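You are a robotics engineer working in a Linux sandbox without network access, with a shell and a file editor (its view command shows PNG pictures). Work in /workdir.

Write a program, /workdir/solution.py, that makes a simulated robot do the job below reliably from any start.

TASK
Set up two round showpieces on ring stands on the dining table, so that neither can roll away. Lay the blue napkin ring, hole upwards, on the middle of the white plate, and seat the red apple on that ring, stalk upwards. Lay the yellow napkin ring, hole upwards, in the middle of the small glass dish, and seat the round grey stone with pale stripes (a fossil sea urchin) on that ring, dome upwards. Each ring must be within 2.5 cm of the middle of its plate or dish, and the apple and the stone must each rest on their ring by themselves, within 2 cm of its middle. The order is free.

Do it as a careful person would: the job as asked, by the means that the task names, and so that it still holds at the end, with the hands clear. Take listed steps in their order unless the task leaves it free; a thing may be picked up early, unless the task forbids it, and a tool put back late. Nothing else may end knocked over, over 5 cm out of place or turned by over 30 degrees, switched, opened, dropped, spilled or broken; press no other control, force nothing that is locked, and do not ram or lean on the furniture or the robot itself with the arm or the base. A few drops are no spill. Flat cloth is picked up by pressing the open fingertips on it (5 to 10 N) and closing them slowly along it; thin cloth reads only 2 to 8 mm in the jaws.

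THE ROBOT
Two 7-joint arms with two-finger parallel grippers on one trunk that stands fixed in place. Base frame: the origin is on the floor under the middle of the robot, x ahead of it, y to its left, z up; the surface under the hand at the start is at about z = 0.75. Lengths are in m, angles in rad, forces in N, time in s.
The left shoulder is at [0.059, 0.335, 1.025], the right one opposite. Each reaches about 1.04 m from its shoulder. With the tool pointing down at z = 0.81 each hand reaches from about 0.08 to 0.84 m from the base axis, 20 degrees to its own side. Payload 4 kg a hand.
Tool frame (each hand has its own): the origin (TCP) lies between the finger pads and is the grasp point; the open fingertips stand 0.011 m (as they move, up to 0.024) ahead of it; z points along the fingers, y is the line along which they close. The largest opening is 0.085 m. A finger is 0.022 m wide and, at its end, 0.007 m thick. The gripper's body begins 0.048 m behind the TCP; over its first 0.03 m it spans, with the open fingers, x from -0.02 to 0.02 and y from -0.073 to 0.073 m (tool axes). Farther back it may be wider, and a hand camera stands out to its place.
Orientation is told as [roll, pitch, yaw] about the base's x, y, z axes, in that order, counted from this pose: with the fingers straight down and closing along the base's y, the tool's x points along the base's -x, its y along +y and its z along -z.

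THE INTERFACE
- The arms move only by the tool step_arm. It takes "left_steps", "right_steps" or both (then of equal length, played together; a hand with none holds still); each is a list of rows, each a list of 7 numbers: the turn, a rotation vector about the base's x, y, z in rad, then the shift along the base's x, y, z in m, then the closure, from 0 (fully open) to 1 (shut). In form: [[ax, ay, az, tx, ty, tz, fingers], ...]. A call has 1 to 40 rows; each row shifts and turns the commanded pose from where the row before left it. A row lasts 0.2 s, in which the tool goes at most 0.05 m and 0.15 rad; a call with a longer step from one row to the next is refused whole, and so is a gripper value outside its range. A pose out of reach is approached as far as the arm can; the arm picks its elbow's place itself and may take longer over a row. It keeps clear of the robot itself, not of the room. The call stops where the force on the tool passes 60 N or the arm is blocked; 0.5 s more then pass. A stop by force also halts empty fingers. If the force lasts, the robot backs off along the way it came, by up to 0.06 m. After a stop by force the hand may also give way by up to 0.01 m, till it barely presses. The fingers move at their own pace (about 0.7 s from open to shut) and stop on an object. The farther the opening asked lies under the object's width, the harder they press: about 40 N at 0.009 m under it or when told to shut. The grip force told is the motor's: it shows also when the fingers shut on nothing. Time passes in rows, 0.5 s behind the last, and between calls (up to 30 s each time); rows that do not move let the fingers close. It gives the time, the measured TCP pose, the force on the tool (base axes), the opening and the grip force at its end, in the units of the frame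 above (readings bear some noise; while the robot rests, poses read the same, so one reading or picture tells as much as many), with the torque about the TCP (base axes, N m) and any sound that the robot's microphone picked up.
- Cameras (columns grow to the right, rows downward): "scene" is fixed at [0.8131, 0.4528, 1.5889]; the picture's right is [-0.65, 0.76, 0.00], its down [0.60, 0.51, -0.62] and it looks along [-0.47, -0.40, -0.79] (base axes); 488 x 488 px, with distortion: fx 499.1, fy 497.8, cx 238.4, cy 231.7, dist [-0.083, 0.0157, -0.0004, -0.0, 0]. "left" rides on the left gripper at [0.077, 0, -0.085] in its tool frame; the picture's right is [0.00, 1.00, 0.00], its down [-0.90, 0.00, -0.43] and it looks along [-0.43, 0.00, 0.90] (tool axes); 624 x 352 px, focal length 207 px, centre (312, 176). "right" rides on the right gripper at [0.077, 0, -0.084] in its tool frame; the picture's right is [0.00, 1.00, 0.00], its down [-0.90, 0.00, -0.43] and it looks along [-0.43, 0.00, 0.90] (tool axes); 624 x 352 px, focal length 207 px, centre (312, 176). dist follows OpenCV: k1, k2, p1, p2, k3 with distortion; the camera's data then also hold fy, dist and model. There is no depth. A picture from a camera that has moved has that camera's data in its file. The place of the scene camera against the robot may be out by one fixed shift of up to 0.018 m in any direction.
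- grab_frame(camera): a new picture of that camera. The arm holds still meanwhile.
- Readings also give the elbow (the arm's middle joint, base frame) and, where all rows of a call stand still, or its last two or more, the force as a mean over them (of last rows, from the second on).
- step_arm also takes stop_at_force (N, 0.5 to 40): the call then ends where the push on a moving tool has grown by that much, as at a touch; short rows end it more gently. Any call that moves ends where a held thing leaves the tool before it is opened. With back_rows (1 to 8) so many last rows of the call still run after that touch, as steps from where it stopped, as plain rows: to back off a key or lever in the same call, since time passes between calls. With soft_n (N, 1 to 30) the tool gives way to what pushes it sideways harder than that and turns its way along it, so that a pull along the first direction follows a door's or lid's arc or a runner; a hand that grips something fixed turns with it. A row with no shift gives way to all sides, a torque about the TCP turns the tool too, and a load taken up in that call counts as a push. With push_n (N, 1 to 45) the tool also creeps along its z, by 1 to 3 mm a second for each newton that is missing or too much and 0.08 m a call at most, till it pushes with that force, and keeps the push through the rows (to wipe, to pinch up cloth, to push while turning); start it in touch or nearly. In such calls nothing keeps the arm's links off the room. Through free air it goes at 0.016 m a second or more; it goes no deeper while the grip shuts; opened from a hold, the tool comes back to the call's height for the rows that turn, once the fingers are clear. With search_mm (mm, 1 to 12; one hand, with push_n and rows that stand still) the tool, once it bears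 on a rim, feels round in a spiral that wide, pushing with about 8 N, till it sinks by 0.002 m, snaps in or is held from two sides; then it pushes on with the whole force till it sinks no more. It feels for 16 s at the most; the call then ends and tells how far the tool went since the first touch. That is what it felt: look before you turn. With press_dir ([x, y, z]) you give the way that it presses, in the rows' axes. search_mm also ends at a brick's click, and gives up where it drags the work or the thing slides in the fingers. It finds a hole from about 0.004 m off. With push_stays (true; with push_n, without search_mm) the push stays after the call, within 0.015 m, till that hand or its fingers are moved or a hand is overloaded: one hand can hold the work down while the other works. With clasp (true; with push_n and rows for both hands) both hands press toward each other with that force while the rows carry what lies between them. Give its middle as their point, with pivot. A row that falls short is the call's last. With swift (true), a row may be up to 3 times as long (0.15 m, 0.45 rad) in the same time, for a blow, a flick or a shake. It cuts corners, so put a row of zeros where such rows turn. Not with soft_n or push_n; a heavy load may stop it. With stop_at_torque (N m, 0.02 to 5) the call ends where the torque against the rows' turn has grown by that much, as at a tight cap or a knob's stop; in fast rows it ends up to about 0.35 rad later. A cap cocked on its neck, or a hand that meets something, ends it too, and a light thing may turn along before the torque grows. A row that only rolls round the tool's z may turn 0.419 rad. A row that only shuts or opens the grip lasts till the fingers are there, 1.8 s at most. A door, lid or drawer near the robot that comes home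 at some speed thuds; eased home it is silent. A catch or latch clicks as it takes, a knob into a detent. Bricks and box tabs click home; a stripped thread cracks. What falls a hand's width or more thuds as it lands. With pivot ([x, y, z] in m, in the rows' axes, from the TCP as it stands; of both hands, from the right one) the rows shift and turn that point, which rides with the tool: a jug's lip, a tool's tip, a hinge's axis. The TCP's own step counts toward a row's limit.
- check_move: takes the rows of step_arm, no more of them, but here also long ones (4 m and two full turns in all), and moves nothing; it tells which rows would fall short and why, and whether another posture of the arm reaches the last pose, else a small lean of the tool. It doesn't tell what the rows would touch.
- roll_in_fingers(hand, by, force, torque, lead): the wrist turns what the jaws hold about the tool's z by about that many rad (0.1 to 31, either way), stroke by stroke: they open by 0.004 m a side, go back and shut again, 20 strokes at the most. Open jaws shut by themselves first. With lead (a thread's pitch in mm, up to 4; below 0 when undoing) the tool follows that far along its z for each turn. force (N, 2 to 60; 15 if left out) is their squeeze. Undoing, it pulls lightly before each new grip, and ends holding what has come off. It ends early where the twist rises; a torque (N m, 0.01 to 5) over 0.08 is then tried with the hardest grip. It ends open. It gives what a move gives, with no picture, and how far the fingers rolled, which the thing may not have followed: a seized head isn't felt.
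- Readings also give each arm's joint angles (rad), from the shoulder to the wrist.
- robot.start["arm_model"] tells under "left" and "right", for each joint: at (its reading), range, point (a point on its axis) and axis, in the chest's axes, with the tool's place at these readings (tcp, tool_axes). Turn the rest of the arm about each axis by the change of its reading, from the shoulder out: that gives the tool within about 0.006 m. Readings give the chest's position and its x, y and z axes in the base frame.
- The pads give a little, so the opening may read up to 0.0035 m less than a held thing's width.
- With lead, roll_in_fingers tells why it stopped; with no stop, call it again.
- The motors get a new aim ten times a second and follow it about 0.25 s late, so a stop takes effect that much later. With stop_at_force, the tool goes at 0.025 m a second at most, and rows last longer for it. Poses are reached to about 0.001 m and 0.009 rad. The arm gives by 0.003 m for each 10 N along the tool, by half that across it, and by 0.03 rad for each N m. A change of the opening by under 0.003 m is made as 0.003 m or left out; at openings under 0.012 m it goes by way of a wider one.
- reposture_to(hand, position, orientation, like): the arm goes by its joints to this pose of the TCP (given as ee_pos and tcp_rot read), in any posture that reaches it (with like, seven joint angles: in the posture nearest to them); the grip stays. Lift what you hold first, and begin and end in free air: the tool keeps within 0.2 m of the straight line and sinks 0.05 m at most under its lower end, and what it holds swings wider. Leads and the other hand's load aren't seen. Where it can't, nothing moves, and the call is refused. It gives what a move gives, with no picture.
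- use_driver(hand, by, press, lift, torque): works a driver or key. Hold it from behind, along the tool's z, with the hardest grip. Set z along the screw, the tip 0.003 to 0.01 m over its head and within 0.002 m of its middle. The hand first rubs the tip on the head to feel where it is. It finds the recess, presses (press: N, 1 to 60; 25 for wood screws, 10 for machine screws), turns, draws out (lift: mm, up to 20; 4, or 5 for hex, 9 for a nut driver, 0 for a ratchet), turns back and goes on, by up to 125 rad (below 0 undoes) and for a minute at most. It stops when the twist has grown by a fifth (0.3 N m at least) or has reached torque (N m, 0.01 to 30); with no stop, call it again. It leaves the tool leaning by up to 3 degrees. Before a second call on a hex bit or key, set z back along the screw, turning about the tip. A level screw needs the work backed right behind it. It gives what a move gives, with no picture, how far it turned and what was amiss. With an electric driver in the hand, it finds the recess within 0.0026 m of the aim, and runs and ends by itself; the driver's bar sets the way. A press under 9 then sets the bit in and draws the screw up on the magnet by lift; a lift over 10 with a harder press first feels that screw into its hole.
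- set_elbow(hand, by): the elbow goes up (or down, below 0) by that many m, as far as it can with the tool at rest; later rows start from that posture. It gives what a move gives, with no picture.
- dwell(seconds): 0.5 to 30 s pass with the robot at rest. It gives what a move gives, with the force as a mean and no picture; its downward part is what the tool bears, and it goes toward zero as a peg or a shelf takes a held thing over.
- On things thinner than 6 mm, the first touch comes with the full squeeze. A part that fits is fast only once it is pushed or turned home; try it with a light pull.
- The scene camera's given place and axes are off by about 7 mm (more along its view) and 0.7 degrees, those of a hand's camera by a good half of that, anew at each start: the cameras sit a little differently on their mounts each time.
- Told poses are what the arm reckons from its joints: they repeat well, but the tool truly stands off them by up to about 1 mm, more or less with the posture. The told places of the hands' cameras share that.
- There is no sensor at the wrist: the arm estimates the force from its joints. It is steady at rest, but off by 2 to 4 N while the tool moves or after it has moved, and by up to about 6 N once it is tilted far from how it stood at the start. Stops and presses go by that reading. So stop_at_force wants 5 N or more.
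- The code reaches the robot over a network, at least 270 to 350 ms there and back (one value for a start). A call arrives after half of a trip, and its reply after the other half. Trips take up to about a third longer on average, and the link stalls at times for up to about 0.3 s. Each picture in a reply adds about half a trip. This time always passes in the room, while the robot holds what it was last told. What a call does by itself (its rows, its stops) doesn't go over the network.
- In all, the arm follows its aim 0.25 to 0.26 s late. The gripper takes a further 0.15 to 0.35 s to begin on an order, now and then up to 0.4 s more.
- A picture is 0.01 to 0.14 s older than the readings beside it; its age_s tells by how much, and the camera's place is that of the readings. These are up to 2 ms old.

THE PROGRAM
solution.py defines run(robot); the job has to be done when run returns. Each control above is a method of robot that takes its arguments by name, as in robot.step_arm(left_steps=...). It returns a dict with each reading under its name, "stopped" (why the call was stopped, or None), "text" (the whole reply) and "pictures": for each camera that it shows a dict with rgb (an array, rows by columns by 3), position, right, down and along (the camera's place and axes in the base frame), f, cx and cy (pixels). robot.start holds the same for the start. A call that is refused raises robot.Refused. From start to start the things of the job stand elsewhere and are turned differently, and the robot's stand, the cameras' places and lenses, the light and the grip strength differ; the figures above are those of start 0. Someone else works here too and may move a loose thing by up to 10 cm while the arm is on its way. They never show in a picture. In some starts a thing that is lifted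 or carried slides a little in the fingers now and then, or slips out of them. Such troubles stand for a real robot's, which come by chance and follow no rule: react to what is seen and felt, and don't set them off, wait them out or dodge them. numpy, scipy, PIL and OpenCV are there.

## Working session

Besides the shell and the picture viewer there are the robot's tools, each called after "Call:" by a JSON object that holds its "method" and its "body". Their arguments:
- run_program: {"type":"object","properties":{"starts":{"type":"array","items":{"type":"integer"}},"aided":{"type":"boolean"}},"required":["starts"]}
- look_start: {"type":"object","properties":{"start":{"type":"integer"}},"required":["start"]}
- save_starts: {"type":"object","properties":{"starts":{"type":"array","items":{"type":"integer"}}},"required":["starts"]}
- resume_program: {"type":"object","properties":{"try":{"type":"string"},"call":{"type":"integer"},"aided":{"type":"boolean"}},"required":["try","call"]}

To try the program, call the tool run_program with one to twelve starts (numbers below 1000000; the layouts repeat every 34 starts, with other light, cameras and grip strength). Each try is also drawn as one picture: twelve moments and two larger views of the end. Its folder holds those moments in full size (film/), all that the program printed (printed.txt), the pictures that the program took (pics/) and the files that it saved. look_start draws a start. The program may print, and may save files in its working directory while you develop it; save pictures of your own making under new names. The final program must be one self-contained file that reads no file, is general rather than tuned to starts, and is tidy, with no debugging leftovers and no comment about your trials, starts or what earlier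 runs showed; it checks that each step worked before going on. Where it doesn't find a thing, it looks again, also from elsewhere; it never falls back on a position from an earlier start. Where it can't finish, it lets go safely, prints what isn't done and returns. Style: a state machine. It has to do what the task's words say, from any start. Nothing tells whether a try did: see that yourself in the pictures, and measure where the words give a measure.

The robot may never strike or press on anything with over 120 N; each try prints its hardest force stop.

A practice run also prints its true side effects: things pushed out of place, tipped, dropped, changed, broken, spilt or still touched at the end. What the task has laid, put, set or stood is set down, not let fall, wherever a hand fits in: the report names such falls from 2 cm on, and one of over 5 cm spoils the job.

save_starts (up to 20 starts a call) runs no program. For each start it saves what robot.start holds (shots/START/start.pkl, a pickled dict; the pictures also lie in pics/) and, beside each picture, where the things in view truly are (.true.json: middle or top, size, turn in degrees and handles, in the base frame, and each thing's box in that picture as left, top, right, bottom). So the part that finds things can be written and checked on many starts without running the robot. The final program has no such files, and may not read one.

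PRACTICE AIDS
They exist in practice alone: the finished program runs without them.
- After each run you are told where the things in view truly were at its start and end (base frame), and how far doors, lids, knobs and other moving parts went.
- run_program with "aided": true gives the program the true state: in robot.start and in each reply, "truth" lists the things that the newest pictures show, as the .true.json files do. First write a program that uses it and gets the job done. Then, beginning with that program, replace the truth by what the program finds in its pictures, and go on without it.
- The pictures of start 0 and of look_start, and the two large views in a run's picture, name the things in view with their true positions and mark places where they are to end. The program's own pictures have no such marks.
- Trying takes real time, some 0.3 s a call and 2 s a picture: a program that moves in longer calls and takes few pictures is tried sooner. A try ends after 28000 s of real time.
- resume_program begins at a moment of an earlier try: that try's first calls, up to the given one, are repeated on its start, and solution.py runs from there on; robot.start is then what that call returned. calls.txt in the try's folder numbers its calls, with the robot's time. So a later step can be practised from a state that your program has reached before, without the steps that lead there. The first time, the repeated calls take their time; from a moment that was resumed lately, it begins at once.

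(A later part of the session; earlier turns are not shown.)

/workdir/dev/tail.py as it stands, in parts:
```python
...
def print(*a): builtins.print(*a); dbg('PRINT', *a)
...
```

```bash
cd /workdir && cat src/p4_plan.py src/p5_job.py
```

```text
# ---------------------------------------------------------------- planning

TURNS = np.radians(np.arange(-120, 121, 12))    # headings, from the shoulder's bearing
LEANS = np.radians(np.arange(-35, 56, 5))


def wide(name):
    """The opening with which the fingers pass round a thing."""
    return min(OPEN, 2 * SHAPES[name].radius + 0.016)


def grip_position(world, name, seen, pose):
    """Where the TCP has to be, as the tool is turned in `pose`, to grip a thing by its waist."""
    shape, axes = SHAPES[name], pose.axes
    width = 2 * shape.radius
    position = seen.centre + shape.waist * seen.axis - (fingertip(width) - shape.bite) * axes[..., 2]
    # Over a low waist the pads must stay off the ground, and so grip with their lowest corner.
    lowest = replace(pose, position=position).carried(finger_parts(width)[0])[..., 2].min(-1)
    ground = seen.centre[2] + lathe(shape.body, seen.axis)[:, 2].min()
    lift = np.maximum(ground + 0.002 - lowest, 0)[..., None]
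    return position + lift * (UP + np.tan(pose.lean)[..., None] * level(pose.heading))


class Stances:
    """All the ways in which a hand could stand at a thing, and what speaks against each."""

    def __init__(self, world, hand, name, seen):
        bearing = np.arctan2(*(seen.centre - hand.shoulder)[1::-1])
        self.all = Pose(None, *np.meshgrid(bearing + TURNS, LEANS, indexing="ij"))
        self.all = replace(self.all, position=grip_position(world, name, seen, self.all))
        self.cost = (0.6 * TURNS[:, None] ** 2 + 2 * (LEANS - np.radians(12)) ** 2
                     + 3 * max(0, -hand.side * seen.centre[1]))

        wrist = self.all.position - WRIST * self.all.axes[..., 2] - hand.shoulder
        for rise in (0, TRAVEL - self.all.position[..., 2:]):
            stretch = np.linalg.norm(wrist + rise * UP, axis=-1)
            self.cost += 0.3 * ramp(stretch, WRIST_RANGE[1] - 0.02, WRIST_RANGE[1])
            self.cost[(stretch < WRIST_RANGE[0]) | (stretch > WRIST_RANGE[1])] = np.inf

        points = self.all.carried(hand_points(wide(name)))
        for margin, handle, weight in ((0.001, False, 30), (0.006, False, 4), (0.014, True, 1.5)):
            skyline = world.skyline(points, margin, name, handle)
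            depth = np.where(skyline > TABLE, skyline + margin / 2, TABLE) - points[..., 2]
            self.cost += weight * np.sqrt(ramp(depth, 0, 0.01).sum(-1))

    def pose(self, turn, lean):
        return Pose(*(values[turn, lean] for values in vars(self.all).values()))


@dataclass(eq=False)
class Errand:
    """One thing to be picked up and set down, on its base or else on a spot of the table."""
    name: str
    base: str
    spot: np.ndarray
    hand: Hand
    pick: Pose
    place: Pose
    offset: np.ndarray = None   # the thing's middle and axis in the tool frame, once it is held
    axis: np.ndarray = None


def standing_at(world, name, spot, axis=UP):
    return Sighting(np.append(spot[:2], world.rest_height(name, spot[None], axis)), axis)


def tilt_cost(name, axes_in_tool, on_base):
    """What speaks against setting a held thing down at each lean, for the tilt that it then has."""
    ups = Pose(None, np.zeros_like(LEANS), LEANS).axes[:, 2]
    cosine = axes_in_tool @ ups.T
    left = np.arccos(np.clip(np.abs(cosine) if SHAPES[name].kind == "ring" else cosine, -1, 1))
    return np.where(left < 0.2, 40 * left ** 2, np.inf) if on_base else 20 * left


def plan(world, hands, name, base):
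    """The best errand that a hand can reach, or None."""
    seen, choices = world.things[name], []
    goal = world.things.get(GOALS[name], seen).centre
    if base:
        spots = {0: goal}
    else:
        spots = {2 * gap(spot, seen.centre) + 4 * gap(spot, goal) + 1e-6 * i: spot
                 for i, spot in enumerate(world.free_spots(name))}
    for hand in hands:
        picks = Stances(world, hand, name, seen)
        axes_in_tool = seen.axis @ picks.all.axes
        pick_cost = picks.cost + 30 * axes_in_tool[..., 1] ** 2 + 2 * gap(hand.pose.position, seen.centre)
        tilts = tilt_cost(name, axes_in_tool, base is not None)
        for detour in sorted(spots)[:16]:
            places = Stances(world, hand, name, standing_at(world, name, spots[detour]))
            cost = pick_cost[..., None] + tilts + places.cost.min(0) + detour
            for turn, lean, last in zip(*np.unravel_index(np.argsort(cost, axis=None)[:12], cost.shape)):
                place = places.pose(np.argmin(places.cost[:, last]), last)
                errand = Errand(name, base, spots[detour], hand, picks.pose(turn, lean), place)
                choices.append((cost[turn, lean, last], errand))
    for cost, errand in sorted(choices, key=lambda choice: choice[0])[:30]:
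        over_pick, over_place = errand.pick.at_height(TRAVEL), errand.place.at_height(TRAVEL)
        if cost < np.inf and errand.hand.can_pass(over_pick, errand.pick, errand.pick.shifted(0.05 * UP),
                                                  errand.place.shifted(0.05 * UP), errand.place, over_place):
            return errand
    return None


# ---------------------------------------------------------------- the state machine

NEEDED = (*BOWLS, *GOALS)
MAX_PICKS = 7       # for each thing
MAX_TROUBLES = 14
MAX_STATES = 400
# Further places to look from, for the left hand: x, y, heading and lean in degrees.
LOOKOUTS = ((0.45, 0.10, -30, 15), (0.72, 0.14, -15, 40), (0.42, 0.50, 20, 10), (0.72, 0.45, 10, 40))


class State(Enum):
    SURVEY = auto()
    SEARCH = auto()
    CHOOSE = auto()
    APPROACH = auto()
    GRASP = auto()
    CARRY = auto()
    SET_DOWN = auto()
    RELEASE = auto()
    RECOVER = auto()
    REVIEW = auto()
    GIVE_UP = auto()
    DONE = auto()


class Job:
    """Each state is a method that does one step, checks it and names the next state."""

    def __init__(self, robot):
        self.robot = robot
        self.hands = [Hand(robot, "left"), Hand(robot, "right")]
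        self.world = World()
        self.errand = None
        self.picks = Counter()
        self.troubles = 0
        self.unfound = set()    # things that a whole search did not turn up
        self.reviewed = False   # nothing has been touched since the last look at the whole table

    def run(self):
        state = State.SURVEY
        for _ in range(MAX_STATES):
            try:
                state = getattr(self, state.name.lower())()
            except (Trouble, self.robot.Refused) as trouble:
                print(f"{state.name}: {trouble}")
                self.troubles += 1
                state = State.RECOVER if self.troubles < MAX_TROUBLES else State.GIVE_UP
            if state in (State.DONE, State.GIVE_UP):
                break
        if state is not State.DONE:
            self.give_up()
        self.report()

    # ------------------------------------------------------------ states

    def survey(self):
        """Bring both cameras over the table, calibrate them and find the things."""
        for hand in self.hands:
            hand.park()
            hand.calibrate()
        self.world.map_spots(self.look_at_table())
        return State.CHOOSE

    def search(self):
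        """Look for missing things, from more and more places."""
        self.look_at_table()
        for x, y, heading, lean in LOOKOUTS:
            for hand in self.hands:
                pose = Pose(np.array([x, y * hand.side, 0.97]), np.radians(heading) * hand.side, np.radians(lean))
                if self.missing() and hand.can_pass(pose):
                    hand.move(pose)
                    self.world.observe([hand.view(), self.scene()], SHAPES)
                    hand.park()
        self.unfound |= self.missing()
        return State.CHOOSE

    def choose(self):
        """Plan the first step that is still to do."""
        if self.missing():
            return State.SEARCH
        world = self.world
        for name, base in GOALS.items():
            if world.placed(name) or name not in world.things or not world.placed(base):
                continue
            blocker = world.blocker(name)
            name = blocker or name
            if self.picks[name] >= MAX_PICKS:
                continue
            direct = not blocker and tilt(world.things[name].axis) < UPRIGHT
            self.errand = (direct and plan(world, self.hands, name, base)) or plan(world, self.hands, name, None)
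            if self.errand:
                return State.APPROACH
        return State.DONE if self.reviewed else State.REVIEW

    def approach(self):
        """Go down round the thing in stages, as long as each look finds it where it was."""
        errand, hand = self.errand, self.errand.hand
        for other in self.hands:
            if other is not hand:
                other.park()
        hand.rise()
        hand.opening = wide(errand.name)
        hand.move(errand.pick.at_height(TRAVEL))
        if not self.still_there(SHAPES, 0.012):
            return State.CHOOSE
        tips = errand.pick.carried(finger_parts(hand.width)[0])[:, 2].min()
        top = self.world.solid(errand.name)[:, 2].max()
        hand.move(errand.pick.shifted((top + 0.015 - tips) * UP), 0.02)
        if not self.still_there([errand.name], 0.004):
            return State.CHOOSE
        hand.move(errand.pick, 0.005, stop_at_force=10)
        if not self.still_there([errand.name], 0.004):
            hand.rise()
            return State.CHOOSE
        return State.GRASP

    def grasp(self):
        """Close the fingers and make sure that the thing sits well between them."""
        errand, hand, world = self.errand, self.errand.hand, self.world
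        self.picks[errand.name] += 1
        self.reviewed = False
        width, seen = 2 * SHAPES[errand.name].radius, world.things[errand.name]
        hand.set_fingers(width - 0.014)
        if hand.squeeze < 8 or abs(hand.width - width) > 0.008:
            raise Trouble(f"the fingers missed the {errand.name}")
        errand.offset = hand.axes.T @ (seen.centre - hand.pose.position)
        errand.axis = hand.axes.T @ seen.axis
        if self.look_in_hand(hand.view()) > 0.007:
            raise Trouble(f"the {errand.name} is gripped off its middle")
        world.held, hand.gripping = errand.name, True
        return State.CARRY

    def carry(self):
        """Bring the thing to where the camera sees past it to its base, and check that base."""
        errand, hand = self.errand, self.errand.hand
        for _ in range(4):
            place = self.resting_pose()
            back = -(SHAPES[errand.name].radius + 0.02) * level(place.heading)
            self.convey(place.shifted(back) if errand.base else place)
            view = hand.view()
            self.look_in_hand(view)
            self.world.observe([view], SHAPES)
            if errand.base and (not self.world.placed(errand.base) or self.world.blocker(errand.name)):
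                raise Trouble(f"the {errand.base} is not ready for the {errand.name}")
            if gap(self.resting_pose().position, place.position) < 0.015:
                return State.SET_DOWN
        raise Trouble(f"the place for the {errand.name} does not keep still")

    def set_down(self):
        """Lower the thing until it is borne, and check that it is then where it should be."""
        hand = self.errand.hand
        self.convey(self.resting_pose())
        for _ in range(3):
            self.look_in_hand(hand.view())
            place = self.resting_pose()
            hand.move(place.shifted(0.010 * UP), 0.015)
            self.touch_down(place)
            self.look_in_hand(hand.view())
            if gap(self.resting_pose().position, hand.pose.position) < 0.0035:
                return State.RELEASE
            hand.move(hand.pose.shifted(0.010 * UP), 0.01)
        raise Trouble(f"the {self.errand.name} does not come down in the middle")

    def release(self):
        """Let go, draw the hand straight up, and see how the thing stands by itself."""
        hand = self.errand.hand
        self.let_go()
        self.world.observe([hand.view()], SHAPES, closely=self.errand.name)
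        return State.CHOOSE

    def recover(self):
        """Set aside what is still held; with empty fingers, back off and look again."""
        errand = self.errand
        if errand is None:
            return State.SURVEY
        if errand.hand.gripping:
            aside = errand.base and plan(self.world, [errand.hand], errand.name, None)
            if not aside:
                self.lower_here()
                return State.RELEASE
            errand.base, errand.spot, errand.place = None, aside.spot, aside.place
            return State.CARRY
        self.let_go()
        self.world.things.pop(errand.name, None)
        self.world.observe([errand.hand.view()], SHAPES)
        return State.CHOOSE

    def review(self):
        """With both hands out of the way, check the whole table once more."""
        self.look_at_table()
        self.reviewed = True
        return State.CHOOSE

    def give_up(self):
        """Put down what is held and take the hands away, as far as that still works."""
        steps = [self.lower_here, self.let_go] if self.errand else []
        for step in (*steps, self.look_at_table):
            try:
                step()
            except (Trouble, self.robot.Refused) as trouble:
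                print(f"GIVE_UP: {trouble}")

    def report(self):
        for name, base in GOALS.items():
            if self.world.placed(name):
                print(f"Done: the {name} stands on the {base}.")
            else:
                lost = [thing for thing in (name, base) if thing not in self.world.things]
                reason = f" The {lost[0]} was not found." if lost else ""
                print(f"Not done: the {name} does not stand as it should on the {base}.{reason}")

    # ------------------------------------------------------------ looking

    def missing(self):
        self.unfound -= set(self.world.things)
        return set(NEEDED) - set(self.world.things) - self.unfound

    def scene(self):
        return View(self.robot.grab_frame(camera="scene")["pictures"]["scene"])

    def look_at_table(self):
        for hand in self.hands:
            hand.park()
        views = [hand.view() for hand in self.hands]
        self.world.observe([*views, self.scene()], SHAPES)
        return views

    def still_there(self, names, tolerance):
        """Look with the working hand; if the thing to pick has hardly changed, aim at it afresh."""
        errand, world = self.errand, self.world
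        before = world.things[errand.name]
        world.observe([errand.hand.view()], names, closely=errand.name)
        seen = world.things.get(errand.name)
        if (seen is None or gap(seen.centre, before.centre) > tolerance or seen.axis @ before.axis < 0.96
                or (errand.base and world.placed(errand.name))):
            return False
        errand.pick = replace(errand.pick, position=grip_position(world, errand.name, seen, errand.pick))
        return True

    def look_in_hand(self, view):
        """Measure how the thing sits in the fingers; tell how far it has shifted across the pads."""
        errand, hand = self.errand, self.errand.hand
        finder = Finder(view, errand.name, view.clear)
        seen = finder.fit(hand.pose.position + hand.axes @ errand.offset, hand.axes @ errand.axis, 0.01, 0.012)
        if seen.score < 0.3:
            raise Trouble(f"the {errand.name} does not show between the fingers")
        before, errand.offset = errand.offset, hand.axes.T @ (seen.centre - hand.pose.position)
        self.world.things[errand.name] = seen
        return abs(errand.offset[0] - before[0])

    # ------------------------------------------------------------ moving a held thing

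    def resting_pose(self):
        """The pose of the hand in which the held thing rests where it is to go."""
        errand, world = self.errand, self.world
        spot = world.things[errand.base].centre if errand.base else errand.spot
        axes = errand.place.axes
        resting = standing_at(world, errand.name, spot, axes @ errand.axis)
        return replace(errand.place, position=resting.centre - axes @ errand.offset)

    def convey(self, target):
        """Carry the held thing over a pose, no higher than the things on the way demand."""
        errand, hand = self.errand, self.errand.hand
        load = errand.offset + lathe(SHAPES[errand.name].body, errand.axis, 12)
        points = np.vstack([hand_points(hand.width), load])
        height = max(hand.pose.position[2], target.position[2] + 0.02)
        start = hand.pose.at_height(height)
        way = [start, *start.way_to(target.at_height(height), 30)]
        height += max(0, self.world.headroom(np.array([pose.carried(points) for pose in way])))
        if "mug" not in self.world.things:
            height = max(height, TRAVEL + 0.01)
        hand.rise(height)
        hand.move(target.at_height(height), 0.02)

    def touch_down(self, place):
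        """Go down slowly until the hand feels the thing being borne at about this pose."""
        hand = self.errand.hand
        for _ in range(3):
            if not hand.reach(place.shifted(-0.010 * UP), 0.001, stop_at_force=5):
                raise Trouble(f"nothing bears the {self.errand.name}")
            if hand.pose.position[2] < place.position[2] + 0.005:
                return
        if hand.pose.position[2] > place.position[2] + 0.012:
            raise Trouble(f"something is in the way of the {self.errand.name}")

    def lower_here(self):
        """Lower what is held onto whatever lies beneath it."""
        hand = self.errand.hand
        if hand.gripping:
            hand.reach(hand.pose.at_height(TABLE + 0.015), 0.002, stop_at_force=6)

    def let_go(self):
        hand = self.errand.hand
        self.world.held = None
        hand.set_fingers(max(hand.width, wide(self.errand.name)))
        hand.rise(min(TRAVEL, hand.pose.position[2] + 0.02))
        hand.rise()


def run(robot):
    Job(robot).run()
```

```bash
cd /workdir && cat src/p2_world.py dev/tail.py dev/mk.py
```

```text
# ---------------------------------------------------------------- the table

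class World:
    """What was last seen of each thing, and the room that this leaves."""

    def __init__(self):
        self.things = {}
        self.held = None
        self.spots = np.empty((0, 3))   # where a thing may be set aside

    def solid(self, name):
        seen = self.things[name]
        return seen.centre + lathe(SHAPES[name].body, seen.axis, 24)

    def standing(self, *kinds):
        return {name: seen for name, seen in self.things.items()
                if name != self.held and SHAPES[name].kind in kinds}

    def covered(self, ring):
        """Whether a piece sits on this ring."""
        return any(gap(piece.centre, self.things[ring].centre) < 0.018
                   for piece in self.standing("piece").values())

    def placed(self, name):
        """Whether the thing stands upright in the middle of its base, and that base likewise."""
        if name not in GOALS:
            return name in self.things
        base = GOALS[name]
        return (name in self.things and name != self.held and self.placed(base)
                and tilt(self.things[name].axis) < UPRIGHT
                and gap(self.things[name].centre, self.things[base].centre) < CENTRED)

    def blocker(self, name):
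        """A thing of the job that sits on this one or takes up the place that it is to go to."""
        base = GOALS[name]
        for other in GOALS:
            if other not in self.things or other in (name, base):
                continue
            centre, radius = self.things[other].centre, SHAPES[other].radius
            on_top = SHAPES[other].kind == "piece" and gap(centre, self.things[name].centre) < 0.018
            if on_top or gap(centre, self.things[base].centre) < radius + SHAPES[name].radius + 0.005:
                return other
        return None

    def rest_height(self, name, centres, axis):
        """How high the thing's middle is when it rests at each of these places."""
        body = lathe(SHAPES[name].body, axis, 16)
        ground = np.full((len(centres), len(body)), TABLE)
        for other, seen in self.standing("vessel", "ring").items():
            offset = gap(centres, seen.centre)
            if other in BOWLS and SHAPES[name].kind != "vessel":
                inside = offset < SHAPES[other].radius
                surface = TABLE + np.interp(gap(centres[inside, None] + body, seen.centre), *BOWLS[other].T)
                ground[inside] = np.maximum(ground[inside], surface)
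            elif SHAPES[other].kind == "ring" and SHAPES[name].kind == "piece":
                ground[offset < 0.018] = self.solid(other)[:, 2].max()
        return (ground - body[:, 2]).max(1)

    def skyline(self, points, margin, skip=None, handle=False):
        """The height of whatever stands within a margin of each point, as seen from above."""
        height = np.full(points.shape[:-1], TABLE)
        for name, seen in self.things.items():
            if name in (skip, self.held):
                continue
            solid, offset = self.solid(name), gap(points, seen.centre) - margin
            reach = HANDLE_REACH if handle and name == "mug" else gap(solid, seen.centre).max()
            top = TABLE + np.interp(offset + 2 * margin, *BOWLS[name].T) if name in BOWLS else solid[:, 2].max()
            height = np.maximum(height, np.where(offset < reach, top, TABLE))
        return height

    def headroom(self, points, margin=0.012):
        """How far the points have to rise to clear everything by a margin."""
        return (self.skyline(points, margin, handle=True) + margin - points[..., 2]).max()

    def observe(self, views, names, closely=None):
        """Check these things against new pictures; the tilt of one of them is judged anew."""
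        for name in names:
            known = self.things.get(name)
            if name == self.held or (known and SHAPES[name].kind == "ring" and self.covered(name)):
                continue
            in_front = [other for other in (*FRONT_TO_BACK[:FRONT_TO_BACK.index(name)], self.held)
                        if other in self.things]
            finders = [Finder(view, name, view.without(map(self.solid, in_front))) for view in views]
            seen = self.confirm(finders, known, name == closely) if known else self.search(finders)
            if seen:
                self.things[name] = seen
            else:
                self.things.pop(name, None)

    def confirm(self, finders, known, closely):
        """The sighting that holds now: the old one, a better one, one elsewhere, or None."""
        plain = [finder for finder in finders
                 if finder.view.exact and finder.showing(known.centre, known.axis) > 0.6]
        if not plain:
            return known
        seen = max((self.locate(finder, known, closely) for finder in plain), key=lambda s: s.score)
        if seen.score < 0.7:
            elsewhere = self.search(finders)
            if elsewhere and elsewhere.score > seen.score + 0.1:
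                return elsewhere
        if seen.score < 0.4:
            return None
        moved = gap(seen.centre, known.centre) > 0.03 * seen.distance
        return seen if closely or moved or seen.distance < known.distance + 0.03 else known

    def search(self, finders):
        """The place in the whole area that the pictures agree on best, or None."""
        name, found = finders[0].name, []
        rivals = [seen.centre for other, seen in self.standing(SHAPES[name].kind).items() if other != name]
        for finder in finders:
            for centre in finder.candidates():
                seen = self.locate(finder, Sighting(centre, UP))
                if name in GOALS and 0.28 < seen.score < 0.7:
                    seen = self.locate(finder, seen, closely=True)
                if (seen.score > 0.52 and finder.showing(seen.centre, seen.axis) > 0.5
                        and all(gap(seen.centre, rival) > SHAPES[name].radius for rival in rivals)):
                    found.append(seen)

        def agreement(seen):
            return sum(finder.fit(seen.centre, seen.axis, 0.025).score for finder in finders
                       if finder.showing(seen.centre, seen.axis) > 0.4) - seen.distance

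        return max(found, key=agreement, default=None)

    def locate(self, finder, guess, closely=False):
        """Fit near a guess, then slide along the line of sight until the thing rests on something."""
        seen = finder.fit(guess.centre, guess.axis, 0.01, 0.015)
        if closely:
            seen = finder.orient(seen)
        ray = seen.centre - finder.view.position
        rises = TABLE + np.arange(0.01, 0.08, 0.0005) - seen.centre[2]
        centres = seen.centre + rises[:, None] * ray / ray[2]
        heights = self.rest_height(finder.name, centres, seen.axis)
        best = np.argmin(np.abs(heights - centres[:, 2]) + 0.2 * np.abs(rises))
        return finder.fit(np.append(centres[best, :2], heights[best]), seen.axis, 0.003)

    def map_spots(self, views):
        """Note the places among the things that lie well within the edges of the table."""
        even = np.any([view.even() for view in views], 0)
        rows, columns = np.indices(even.shape)
        cells = np.dstack([AREA[0, 0] + CELL * columns, AREA[0, 1] + CELL * rows, np.full(even.shape, TABLE)])
        among = np.zeros_like(even)
        for name, seen in self.things.items():
            offset = gap(cells, seen.centre)
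            among |= offset < 0.2
            if name in GOALS:
                even |= offset < SHAPES[name].radius + 0.02
        room = CELL * cv2.distanceTransform(np.pad(even, 1).astype(np.uint8), cv2.DIST_L2, 5)[1:-1, 1:-1]
        self.spots = cells[among & (room > 0.075) & (rows % 20 == 0) & (columns % 20 == 0)]

    def free_spots(self, name):
        """The noted places that have room for this thing now."""
        return self.spots[self.skyline(self.spots, SHAPES[name].radius + 0.04, name, handle=True) <= TABLE]


# ======================= development wrapper =======================
import builtins, pickle, time, traceback
_OUT = open('out.txt', 'w'); _LOG = []; _J = {}
def dbg(*a): builtins.print(*a, file=_OUT, flush=True)
def print(*a): builtins.print(*a); dbg('PRINT', *a)
np.set_printoptions(suppress=True, precision=4, linewidth=250)
class Proxy:
    def __init__(s, r):
        s.r = r; s.start = r.start; s.Refused = r.Refused; s.reading = {k: v for k, v in r.start.items() if k != 'pictures'}; s.checks = 0
        for c in ('scene', 'left', 'right'): _LOG.append(dict(tag='start', cam=c, pic=r.start['pictures'][c], reading=s.reading, truth=r.start.get('truth'), things={}))
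    def step_arm(s, **k):
        h = 'left' if 'left_steps' in k else 'right'
        if 'hook' in _J: k = _J['hook'](h, k)
        r = s.reading = s.r.step_arm(**k); rows = np.array(k[h + '_steps']); p = _J['job'].hands[h == 'right'].pose.position
        dbg('   %5.1f %s n%d' % (r['time_s'], h[0], len(rows)), np.array(r[h + '_ee_pos']), 'err', np.round(1000 * (r[h + '_ee_pos'] - p - rows[:, 3:6].sum(0)), 1), 'F', r[h + '_contact_force'], 'w', r[h + '_gripper_width'], r[h + '_gripper_force'], (r['stopped'] or '')[:110], *[l[:150] for l in r['text'].split('\n') if not l.startswith(('time', 'left', 'right', 'chest', 'stopped'))])
        return r
    def check_move(s, **k):
        r = s.r.check_move(**k)
        if 'would fall short' in r['text']: dbg('   check:', r['text'][:200].replace('\n', ' '))
        return r
    def grab_frame(s, camera):
        r = s.r.grab_frame(camera=camera); j = _J['job']
        _LOG.append(dict(tag='%d %s %s' % (len(_LOG), _J['state'], j.errand.name.split()[0] if j.errand else ''), cam=camera, pic=r['pictures'][camera], reading=s.reading, truth=r.get('truth'),
                         things={k: (v.centre, v.axis, v.score, v.distance) for k, v in j.world.things.items()}, held=j.world.held, mount={h.name: (h.camera_place.copy(), h.camera_axes) for h in j.hands}))
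        return r
_TN = {'apple': 'apple', 'stone': 'fossil sea urchin', 'dish': 'glass dish', 'plate': 'dinner plate', 'mug': 'chequered mug'}
def _desc(n, v):
    if v is None: return n + ':GONE'
    t = [t for e in _LOG[-3:][::-1] for t in e['truth'] or [] if t['name'] == _TN.get(n, 'napkin ring') and (e is _LOG[-1] or _J['state'] in ('survey', 'review', 'search'))]
    t = min(t, key=lambda t: np.linalg.norm(t['centre'] - v.centre), default=None)
    return '%s:%s s%.2f t%.0f' % (n.split()[0], np.round(v.centre, 3), v.score, np.degrees(tilt(v.axis))) + (' e%s/%s' % (np.round(1000 * (v.centre - t['centre'])).astype(int), t['tilt']) if t and n != 'mug' else '')
def _wrap():
    for st in State:
        n = st.name.lower()
        if hasattr(Job, n):
            def f(self, _f=getattr(Job, n), _n=n):
                _J['state'] = _n; dbg(_n.upper()); r = _f(self)
                if _n == 'choose' and r is State.APPROACH:
                    e = self.errand; dbg('  plan', e.name, '->', e.base or e.spot, e.hand.name, 'pick', np.degrees([e.pick.heading, e.pick.lean]).round(), 'place', np.degrees([e.place.heading, e.place.lean]).round())
                return r
            setattr(Job, n, f)
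    ob = World.observe
    def observe(self, views, names, closely=None):
        old = dict(self.things); t = time.process_time(); ob(self, views, names, closely)
        dbg('  #%d obs %.1fs' % (len(_LOG) - 1, time.process_time() - t), ' | '.join(_desc(n, self.things.get(n)) for n in SHAPES if self.things.get(n) is not old.get(n)))
    World.observe = observe
    li = Job.look_in_hand
    def look_in_hand(self, view):
        r = li(self, view); dbg('  #%d in hand' % (len(_LOG) - 1), np.round(self.errand.offset * 1000, 1), _desc(self.errand.name, self.world.things[self.errand.name])); return r
    Job.look_in_hand = look_in_hand
_wrap()
def run(robot):
    _J['state'] = ''; j = _J['job'] = Job(Proxy(robot))
    if 'setup' in globals(): setup(j)
    try: j.run()
    except Exception: print(traceback.format_exc())
    finally: pickle.dump(_LOG, open('log.pkl', 'wb'))
import glob,sys,types
def source(): return ''.join(open(f).read() for f in sorted(glob.glob('/workdir/src/p*.py')))
def module():
    m=types.ModuleType('sol'); sys.modules['sol']=m; exec(compile(source(),'sol','exec'),m.__dict__); return m
if __name__=='__main__':
    open('/workdir/solution.py','w').write(source()+''.join(open('/workdir/dev/%s.py'%t).read() for t in sys.argv[1:]))
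```

```bash
cd /workdir && cat src/p1_vision.py
```

```text
"""Seat an apple and a fossil sea urchin on napkin rings, on a plate and in a dish.

Every thing on the table is a solid of revolution that is found by fitting its
outline to a picture. A state machine picks the next errand from what was last
seen, carries it out with one hand, and looks again before it goes on.
"""
from collections import Counter
from dataclasses import dataclass, replace
from enum import Enum, auto

import cv2
import numpy as np
from scipy.spatial.transform import Rotation

UP = np.array([0.0, 0.0, 1.0])
TABLE = 0.75
AREA = np.array([[0.22, -0.70], [1.00, 0.70]])  # corners of the area that is searched
CELL = 0.002    # size of a pixel in a view from above


# ---------------------------------------------------------------- geometry

def mm(*values):
    return np.array(values, float) / 1000


def unit(v):
    return v / np.maximum(np.linalg.norm(v, axis=-1, keepdims=True), 1e-9)


def level(heading):
    return np.stack([np.cos(heading), np.sin(heading), np.zeros_like(heading)], -1)


def turns(count):
    return np.linspace(0, 2 * np.pi, count, endpoint=False)


def lattice(*axes):
    return np.stack(np.meshgrid(*axes, indexing="ij"), -1).reshape(-1, len(axes))


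def ramp(value, low, high):
    return np.clip((value - low) / (high - low), 0, 1)


def gap(a, b):
    """Distance between two points as seen from above."""
    return np.linalg.norm((a - b)[..., :2], axis=-1)


def tilt(axis):
    return np.arccos(np.clip(axis[..., 2], -1, 1))


def cone(axis, degrees, count):
    """Directions at these angles from an axis."""
    angles = np.radians(degrees)
    return lathe(np.column_stack([np.sin(angles), np.cos(angles)]), axis, count)


def lathe(profile, axis=UP, count=60):
    """Points of a (radius, height) profile turned about an axis."""
    first = unit(np.cross(axis, [0.6, 0.8, 0.01]))
    spokes = level(turns(count))[:, :2] @ np.array([first, np.cross(axis, first)])
    return (profile[:, :1, None] * spokes + profile[:, 1:, None] * axis).reshape(-1, 3)


# ---------------------------------------------------------------- the things

@dataclass(frozen=True, eq=False)
class Shape:
    """A solid of revolution, as (radius, height) pairs about its middle."""
    kind: str
    colour: str
    body: np.ndarray
    circles: tuple = ()     # further edges that show from above
    waist: float = 0.0      # height at which it is gripped
    bite: float = 0.006     # how far the fingertips reach beyond the waist

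    @property
    def radius(self):
        return self.body[:, 0].max()

    @property
    def half_height(self):
        return -self.body[:, 1].min()


RING = mm((21.2, -13), (22.7, -9), (23.5, -3), (23.5, 3), (22.7, 9), (21.2, 13))
RING_HOLE = (mm((16.5, 13)),)
APPLE = mm((20, -32.5), (29.5, -28), (34.5, -17), (37, -4), (37, 4), (34.5, 17), (29, 28), (20, 32.5))
STONE = mm((16, -13.5), (20, -11), (21.2, -6), (20.1, 0), (17, 6), (11.5, 11), (4, 14))
STONE_DOME = mm((17.5, 4.5), (14.5, 8), (11, 11), (8, 12.5))
SHAPES = {
    "plate": Shape("vessel", "pale", mm((55, -11), (116, 9)), (mm((108, 8)),)),
    "dish": Shape("vessel", "pale", mm((28, -16), (60, 16))),
    "mug": Shape("vessel", "pale", mm((42, -50), (43, 50)), (mm((43, 50)),)),
    "apple": Shape("piece", "red", APPLE, waist=0.0035, bite=0.012),
    "stone": Shape("piece", "striped", STONE, waist=-0.006),
    "blue ring": Shape("ring", "blue", RING, RING_HOLE),
    "yellow ring": Shape("ring", "yellow", RING, RING_HOLE),
    "white ring": Shape("ring", "pale", RING, RING_HOLE),
}
# Inner surfaces, as (radius, height over the table) pairs.
BOWLS = {"plate": mm((55, 5), (80, 15), (116, 22)), "dish": mm((32, 4), (60, 32))}
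HANDLE_REACH = 0.083    # from the mug's axis, on a side that is not known
FRONT_TO_BACK = ("mug", "apple", "stone", "blue ring", "yellow ring", "white ring", "dish", "plate")
# What goes onto what. The apple has left the dish before the yellow ring is laid there.
GOALS = {"blue ring": "plate", "apple": "blue ring", "yellow ring": "dish", "stone": "yellow ring"}
UPRIGHT = 0.25          # a smaller tilt counts as none
CENTRED = 0.012         # a smaller offset counts as in the middle


@dataclass(frozen=True, eq=False)
class Sighting:
    centre: np.ndarray
    axis: np.ndarray
    score: float = 0.0
    distance: float = 0.0   # from the camera that saw it


# ---------------------------------------------------------------- pictures

def sample(image, pixels):
    """Values of an image at sub-pixel places; zero outside it."""
    where = np.asarray(pixels, np.float32).reshape(-1, pixels.shape[-2], 2)
    values = cv2.remap(image, where, None, cv2.INTER_LINEAR)
    return values.reshape(pixels.shape[:-1] + image.shape[2:])


def slopes(tones):
    """Edge power in an image, as a vector at twice the edge normal's angle."""
    gx = cv2.Scharr(tones, cv2.CV_32F, 1, 0, scale=1 / 32)
    gy = cv2.Scharr(tones, cv2.CV_32F, 0, 1, scale=1 / 32)
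    return cv2.merge([(gx * gx - gy * gy).sum(2), 2 * (gx * gy).sum(2)])


class View:
    """One picture with its camera, its edges and its colour classes."""

    def __init__(self, picture, position=None, axes=None):
        self.exact = position is not None   # the camera's place has been calibrated
        self.position = picture["position"] if position is None else position
        self.axes = self.told_axes(picture) if axes is None else axes
        self.lens = np.array([[picture["f"], 0, picture["cx"] - 0.5],
                              [0, picture.get("fy", picture["f"]), picture["cy"] - 0.5],
                              [0, 0, 1]])
        rgb = np.ascontiguousarray(picture["rgb"])
        if "dist" in picture:
            rgb = cv2.undistort(rgb, self.lens, np.array(picture["dist"], float))
        smooth = cv2.GaussianBlur(rgb.astype(np.float32), (0, 0), 0.7)

        r, g, b = cv2.split(smooth)
        mean = (r + g + b) / 3 + 20
        self.shade = np.log(g + b + 20)
        self.redness = np.log(r + 10)
        self.colours = {
            "red": ramp((r - 2 * g + b) / mean, 0.35, 0.7),
            "yellow": ramp(1.5 * g - 0.5 * r - b, 25, 50),
            "blue": ramp((b - r) / mean, -0.15, 0.05),
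            "pale": ramp(b, 70, 130),
            "striped": self.shade,
        }

        r, g, b = cv2.split(16 * np.sqrt(smooth))
        self.tones = cv2.merge([(r + g + b) / 3, 1.2 * (r - g), 0.7 * (r + g) - 1.4 * b])
        self.slopes = slopes(self.tones)

        self.clear = np.zeros(rgb.shape[:2], np.float32)    # 1 where nothing is in the way
        self.clear[2:-2, 2:-2] = 1

    @staticmethod
    def told_axes(picture):
        columns = np.column_stack([picture["right"], picture["down"], picture["along"]])
        return Rotation.from_matrix(columns).as_matrix()

    def project(self, points):
        q = (points - self.position) @ (self.axes @ self.lens.T)
        return np.clip(q[..., :2] / np.maximum(q[..., 2:], 1e-3), -1e4, 1e4)

    def edge(self, pixels, normals):
        """How well an edge with these normals shows at the pixels, from 0 to 1."""
        u, v = normals.T
        found = sample(self.slopes, pixels)
        power = found[..., 0] * (u * u - v * v) + found[..., 1] * 2 * u * v
        strength = np.sqrt(np.maximum(power, 0))
        return strength / (strength + 10)

    def contour(self, offsets, centre, count):
        """Evenly spread points of a solid's outline, and their outward normals in the picture."""
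        pixels = self.project(centre + offsets)
        hull = cv2.convexHull(pixels.astype(np.float32), returnPoints=False).ravel()
        hull = np.append(hull, hull[0])
        run = np.append(0, np.cumsum(np.linalg.norm(np.diff(pixels[hull], axis=0), axis=1)))
        stops = np.linspace(0, run[-1], count, endpoint=False)
        points = np.column_stack([np.interp(stops, run, part) for part in offsets[hull].T])
        pixels = self.project(centre + points)
        along = unit(np.roll(pixels, -1, 0) - np.roll(pixels, 1, 0))
        return points, along[:, ::-1] * [1, -1]

    def without(self, solids):
        """The mask of clear pixels with the outlines of these point sets taken out."""
        clear = self.clear.copy()
        for points in solids:
            if np.all((points - self.position) @ self.axes[:, 2] > 0.005):
                hull = cv2.convexHull(np.round(self.project(points)).astype(np.int32))
                cv2.fillConvexPoly(clear, hull, 0)
                cv2.polylines(clear, [hull], True, 0, 3)
        return clear

    def even(self):
        """Which cells of the area show a surface without edges."""
        tones = cv2.GaussianBlur(self.from_above(self.tones, TABLE), (0, 0), 1)
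        return (np.linalg.norm(slopes(tones), axis=2) < 30) & (self.from_above(self.clear, TABLE) > 0.5)

    def from_above(self, image, height):
        """The image laid on a level plane; columns run along x and rows along y."""
        corner = np.append(AREA[0], height) - self.position
        warp = self.lens @ self.axes.T @ np.column_stack([[CELL, 0, 0], [0, CELL, 0], corner])
        size = tuple(int(n) for n in (AREA[1] - AREA[0]) / CELL)
        return cv2.warpPerspective(image, warp, size, flags=cv2.INTER_LINEAR | cv2.WARP_INVERSE_MAP)


class Finder:
    """Looks for one thing in one view."""

    def __init__(self, view, name, clear):
        self.view, self.name, self.clear = view, name, clear
        self.shape = SHAPES[name]
        self.colour = view.colours[self.shape.colour]

    def showing(self, centre, axis=UP):
        """The share of the thing's outline that is in plain view."""
        if (centre - self.view.position) @ self.view.axes[:, 2] < 0.05:
            return 0.0
        points, _ = self.view.contour(lathe(self.shape.body, axis), centre, 48)
        return sample(self.clear, self.view.project(centre + points)).mean()

    def mean(self, values, pixels):
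        """The mean over the pixels in view; less where under half of them are."""
        weight = sample(self.clear, pixels)
        return (values * weight).sum(-1) / np.maximum(weight.sum(-1), 0.5 * weight.shape[-1])

    def scores(self, centres, axis):
        """How well the thing would explain the picture at each of these neighbouring places."""
        view, middle = self.view, centres.mean(0)
        edges = []
        for profile in (*self.shape.circles, self.shape.body):
            points, normals = view.contour(lathe(profile, axis), middle, 56)
            pixels = view.project(centres[:, None] + points)
            edges.append(self.mean(view.edge(pixels, normals), pixels))
        if self.shape.colour == "striped":
            look = self.stripes(centres, axis)
        else:
            size = view.lens[0, 0] * min(self.shape.radius, 0.035) / np.linalg.norm(middle - view.position)
            step = normals * max(1.5, 0.12 * size)
            look = self.mean(sample(self.colour, pixels - step) - sample(self.colour, pixels + step), pixels)
        return np.sqrt(np.mean(edges, 0) * np.maximum(look, 0.01))

    def stripes(self, centres, axis):
        """How clearly five pale stripes run down from the top of a dome."""
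        pixels = self.view.project(centres[:, None] + lathe(STONE_DOME, axis))
        shade = sample(self.view.shade, pixels).reshape(len(centres), len(STONE_DOME), -1)
        rise = shade - np.maximum(np.roll(shade, 4, -1), np.roll(shade, -4, -1))
        rise = np.tanh(rise / 0.15) * sample(self.clear, pixels).reshape(shade.shape)
        return rise.reshape(len(centres), len(STONE_DOME) * 5, -1).mean(1).max(-1)

    def fit(self, centre, axis, span, depth=0.0):
        """The best place within `span` sideways and `depth` along the line of sight."""
        ray = unit(centre - self.view.position)
        moves = np.array([[span, 0, 0], [0, span, 0], depth * ray])
        for count in (11, 5, 5):
            steps = np.linspace(-1, 1, count)
            centres = centre + lattice(steps, steps, np.linspace(-1, 1, 5) if depth else [0]) @ moves
            scores = self.scores(centres, axis)
            centre = centres[np.argmax(scores)]
            moves *= np.array([2 / (count - 1), 2 / (count - 1), 0.5])[:, None]
        return Sighting(centre, axis, scores.max(), np.linalg.norm(centre - self.view.position))

    def orient(self, seen):
        """The sighting with the axis that fits best; upright unless another is clearly better."""
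        stalk = self.stalk(seen.centre) if self.name == "apple" else None
        if stalk is not None:
            return self.fit(seen.centre, UP if tilt(stalk) < UPRIGHT else stalk, 0.004, 0.008)
        hub = 0.012 if self.shape.colour == "striped" else 0.0
        steps = np.linspace(-0.006, 0.006, 7)
        around = lattice(steps, steps, [0])
        upright = best = self.fit(seen.centre, UP, 0.006, 0.008)
        axes = cone(UP, [25, 50, 70, 90], 16)
        for spread in (10, 5):
            pivot = best.centre + hub * best.axis
            axis = max(axes, key=lambda axis: self.scores(pivot - hub * axis + around, axis).max())
            best = max(best, self.fit(pivot - hub * axis, axis, 0.006, 0.008), key=lambda s: s.score)
            around, axes = around / 2, cone(best.axis, [spread], 8)
        if best.score < upright.score + 0.03 or tilt(best.axis) < UPRIGHT:
            return upright
        if self.name == "apple" and best.axis @ seen.axis < -0.5:   # its two ends look alike
            return replace(best, axis=-best.axis)
        return best

    def stalk(self, centre):
        """The way an apple's stalk points, if its wide hollow or its small calyx faces the camera."""
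        facing = unit(self.view.position - centre)
        axes = cone(facing, np.arange(0, 45, 3), 48)
        discs = lathe(mm((2.5, 0), (7, 0), (15, 0)), facing, 16)
        light = sample(self.view.redness, self.view.project(centre + 0.022 * axes[:, None] + discs))
        core, hollow, skin = light.reshape(len(axes), 3, -1).transpose(1, 0, 2)
        dip = np.percentile(skin, 25, axis=1) - (core + hollow).mean(1) / 2
        best = np.argmax(dip)
        if dip[best] < 0.12:
            return None
        return axes[best] if skin[best].mean() - hollow[best].mean() > 0.21 else -axes[best]

    def candidates(self):
        """Likely places: rims of pale things, the hub of the stripes, patches of a strong colour."""
        view, shape = self.view, self.shape
        rim, rise = shape.body[-1] if shape.colour in ("pale", "striped") else (shape.radius, 0.005)
        height = TABLE + shape.half_height + rise
        clear = view.from_above(self.clear, height)
        reach = int(shape.radius / CELL) + 8
        y, x = np.mgrid[-reach:reach + 1, -reach:reach + 1] * CELL
        radius, angle = np.hypot(x, y), np.arctan2(y, x)

        def match(layer, weight, wave=1):
            return cv2.filter2D(layer * clear, -1, weight * wave / weight.sum())

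        if shape.colour == "pale":
            found = slopes(view.from_above(view.tones, height))
            strength = np.sqrt(np.linalg.norm(found, axis=2, keepdims=True)) + 1e-3
            straight, slanted = cv2.split(found / (strength * (strength + 10)))
            band = np.exp(-((radius - rim) / 0.003) ** 2)
            response = match(straight, band, np.cos(2 * angle)) + match(slanted, band, np.sin(2 * angle))
        elif shape.colour == "striped":
            lines = cv2.morphologyEx(view.from_above(view.shade, height), cv2.MORPH_TOPHAT, np.ones((5, 5)))
            lines, band = ramp(lines, 0.03, 0.2), (radius > rim) & (radius < 0.75 * shape.radius)
            response = np.hypot(match(lines, band, np.cos(5 * angle)), match(lines, band, np.sin(5 * angle)))
        else:
            patch = view.from_above(self.colour, height)
            response = match(patch, radius < rim) - match(patch, radius > rim + 0.005)
        peaks = (response >= cv2.dilate(response, np.ones((11, 11)))) & (response > 0.03)
        rows, columns = np.nonzero(peaks)
        best = np.argsort(-response[rows, columns])[:12 if shape.colour == "striped" else 5]
        return [np.append(AREA[0] + CELL * np.array([columns[i], rows[i]]), height - rise) for i in best]
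```

```bash
cd /workdir && ls runs/008_start0 && grep -v "check:" runs/008_start0/out.txt | head -20 | cut -c1-260; grep "check:" runs/008_start0/out.txt | head -5; python3 - <<'E'
import pickle,numpy as np
L=pickle.load(open('runs/008_start0/log.pkl','rb'))
for e in L[:8]:
    r=e['reading']; print(e['tag'],e['cam'],r['left_joint angles'],r['right_joint angles'],r['left_tcp_rot'],r['right_tcp_rot'])
print(L[0]['reading']['arm_model'])
E
```

```text
calls.txt
film
film.png
log.pkl
out.txt
pics
printed.txt
solution.py
SURVEY
     6.1 l n27 [0.5505 0.2784 0.999 ] err [ 0.5 -1.6 -1. ] F [-0.5, 1.4, 0.8] w 0.0851 0.1 
    13.2 r n27 [ 0.5494 -0.2812  0.9996] err [-0.6 -1.2 -0.4] F [-1.1, -1.7, 2.0] w 0.0851 0.2 
  #7 obs 2.1s plate:[0.454 0.041 0.761] s0.83 t0 e[-1  1  0]/0 | dish:[0.638 0.182 0.766] s0.85 t0 e[-2  2  0]/0 | mug:[ 0.548 -0.113  0.8  ] s0.53 t0 | apple:[0.639 0.18  0.786] s0.88 t0 e[-1  0 -1]/0 | stone:[0.669 0.031 0.764] s0.69 t0 e[-1  1  0]/0 | blue:
CHOOSE
  plan blue ring -> plate left pick [-56.  10.] place [-37.  10.]
APPROACH
    26.9 l n19 [ 0.4503 -0.2411  0.8947] err [ 3.1  4.3 -0.3] F [-2.3, 16.5, 1.2] w 0.0632 0.1 
    28.0 l n1 [ 0.4486 -0.2398  0.8952] err [1.4 5.6 0.2] F [-3.1, 19.0, 1.6] w 0.0632 0.0 
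PRINT APPROACH: the left hand did not get through
RECOVER
    29.1 l n1 [ 0.4495 -0.2392  0.8959] err [0.9 0.6 0.7] F [-3.4, 19.4, 0.4] w 0.0632 0.0 
  #8 obs 0.2s mug:[ 0.553 -0.107  0.8  ] s0.49 t0 | blue:[ 0.45  -0.248  0.763] s0.86 t0 e[0 2 0]/0 | white:[ 0.6   -0.299  0.763] s0.75 t0 e[0 1 0]/0
CHOOSE
  plan blue ring -> plate left pick [-56.  15.] place [-37.  15.]
APPROACH
    36.1 l n1 [ 0.4471 -0.2479  0.8918] err [-0.7 -2.7 -3.2] F [-1.1, 16.1, -1.6] w 0.0632 0.0 
    37.1 l n1 [ 0.4473 -0.2458  0.8931] err [-0.5 -0.6 -1.9] F [-0.7, 12.3, -3.4] w 0.0632 0.1 
  #9 obs 0.2s mug:[ 0.552 -0.107  0.8  ] s0.45 t0 | blue:[ 0.45  -0.249  0.763] s0.87 t0 e[0 1 0]/0 | white:[ 0.601 -0.299  0.763] s0.74 t0 e[1 1 0]/0
    39.7 l n5 [ 0.4462 -0.2505  0.8152] err [-1.4 -4.5  3.8] F [0.3, -0.1, 1.0] w 0.0632 0.1 
   check: right hand would fall short: row 3, 4, 5, 6, 7, 8, 9, 10, 11, 12, 13, 14, 15, 16, 17, 18, 19, 20, 21, 22, 23, 24 (row 3: joint 6, 7 at its end (1 is at the shoulder); short by 0.011 m and 0.489 rad; a
   check: right hand would fall short: row 3, 4, 5, 6, 7, 8, 9, 10, 11, 12, 13, 14, 15, 16, 17, 18, 19, 20, 21, 22, 23, 24 (row 3: joint 6, 7 at its end (1 is at the shoulder); short by 0.012 m and 0.524 rad; a
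   check: right hand would fall short: row 3, 4, 5, 6, 7, 8, 9, 10, 11, 12, 13, 14, 15, 16, 17, 18, 19, 20, 21, 22, 23, 24 (row 3: joint 6, 7 at its end (1 is at the shoulder); short by 0.007 m and 0.297 rad; a
   check: right hand would fall short: row 3, 4, 5, 6, 7, 8, 9, 10, 11, 12, 13, 14, 15, 16, 17, 18, 19, 20, 21, 22, 23, 24 (row 3: joint 6, 7 at its end (1 is at the shoulder); short by 0.015 m and 0.681 rad; a
   check: right hand would fall short: row 3, 4, 5, 6, 7, 8, 9, 10, 11, 12, 13, 14, 15, 16, 17, 18, 19, 20, 21, 22, 23, 24 (row 3: joint 6, 7 at its end (1 is at the shoulder); short by 0.015 m and 0.681 rad; a
start scene [-0.211, 0.452, -0.737, 1.4, 0.302, 1.405, 2.615] [-0.017, 0.347, -0.7, 1.417, 0.222, 1.456, 2.464] [0.0, 0.002, 0.004] [0.0, 0.0, 0.002]
start left [-0.211, 0.452, -0.737, 1.4, 0.302, 1.405, 2.615] [-0.017, 0.347, -0.7, 1.417, 0.222, 1.456, 2.464] [0.0, 0.002, 0.004] [0.0, 0.0, 0.002]
start right [-0.211, 0.452, -0.737, 1.4, 0.302, 1.405, 2.615] [-0.017, 0.347, -0.7, 1.417, 0.222, 1.456, 2.464] [0.0, 0.002, 0.004] [0.0, 0.0, 0.002]
3 survey  left [0.197, 0.215, 0.073, 1.876, 0.065, 0.618, -0.173] [-0.016, 0.347, -0.698, 1.417, 0.222, 1.457, 2.464] [0.002, 0.438, 3.14] [0.0, 0.0, 0.002]
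4 survey  right [0.199, 0.215, 0.073, 1.876, 0.068, 0.618, -0.173] [0.15, 0.211, 0.024, 1.878, 0.082, 0.62, -0.183] [-0.002, 0.438, 3.138] [0.0, 0.436, -3.14]
5 survey  left [0.199, 0.215, 0.073, 1.876, 0.068, 0.618, -0.173] [0.15, 0.211, 0.024, 1.878, 0.082, 0.62, -0.183] [-0.002, 0.438, 3.138] [0.0, 0.436, -3.14]
6 survey  right [0.199, 0.215, 0.073, 1.876, 0.068, 0.618, -0.173] [0.15, 0.211, 0.024, 1.878, 0.082, 0.62, -0.183] [-0.002, 0.438, 3.138] [0.0, 0.436, -3.14]
7 survey  scene [0.199, 0.215, 0.073, 1.876, 0.068, 0.618, -0.173] [0.15, 0.211, 0.024, 1.878, 0.082, 0.62, -0.183] [-0.002, 0.438, 3.138] [0.0, 0.436, -3.14]
{'left': {'at': [-0.21153, 0.45204, -0.73705, 1.39958, 0.30194, 1.40551, 2.61433], 'range': [[-3.05433, 3.05433], [-2.19911, 2.19911], [-3.05433, 3.05433], [0.03491, 2.53073], [-3.05433, 3.05433], [-2.04204, 2.04204], [-3.05433, 3.05433]], 'point': [[0.06, 0.33, -0.1284], [0.0589, 0.3353, 0.0], [0.1474, 0.3608, 0.1892], [0.2345, 0.3746, 0.3804], [0.4096, 0.2662, 0.3477], [0.4999, 0.2138, 0.3302], [0.4997, 0.2136, 0.1628]], 'axis': [[0.0, 0.0, -1.0], [-0.2099, 0.9777, 0.0], [0.4271, 0.0917, 0.8995], [0.4356, 0.8509, -0.2936], [0.8535, -0.4941, -0.1655], [0.5009, 0.8655, -0.0004], [-0.0011, 0.0002, -1.0]], 'slides': [False, False, False, False, False, False, False], 'tcp': [0.4995, 0.2137, 0.0207], 'tool_axes': [[-1.0, -0.0026, 0.0011], [-0.0026, 1.0, 0.0002], [-0.0011, 0.0002, -1.0]]}, 'right': {'at': [-0.01745, 0.34697, -0.699, 1.41773, 0.22166, 1.45595, 2.4651], 'range': [[-3.05433, 3.05433], [-2.19911, 2.19911], [-3.05433, 3.05433], [0.03491, 2.53073], [-3.05433, 3.05433], [-2.04204, 2.04204], [-3.05433, 3.05433]], 'point': [[0.06, -0.33, -0.1284], [0.0599, -0.3354, 0.0], [0.1313, -0.343, 0.1978], [0.1991, -0.3393, 0.3971], [0.3567, -0.2046, 0.3747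], [0.4386, -0.1385, 0.3627], [0.4386, -0.1383, 0.1952]], 'axis': [[0.0, 0.0, 1.0], [0.0175, 0.9998, 0.0], [-0.3401, 0.0059, -0.9404], [-0.5917, 0.7759, 0.2189], [-0.7743, -0.6225, 0.1139], [-0.6266, 0.7794, 0.0004], [-0.0003, -0.0007, 1.0]], 'slides': [False, False, False, False, False, False, False], 'tcp': [0.4386, -0.1382, 0.0532], 'tool_axes': [[-1.0, -0.0007, -0.0003], [-0.0007, 1.0, 0.0007], [0.0003, 0.0007, -1.0]]}}
```

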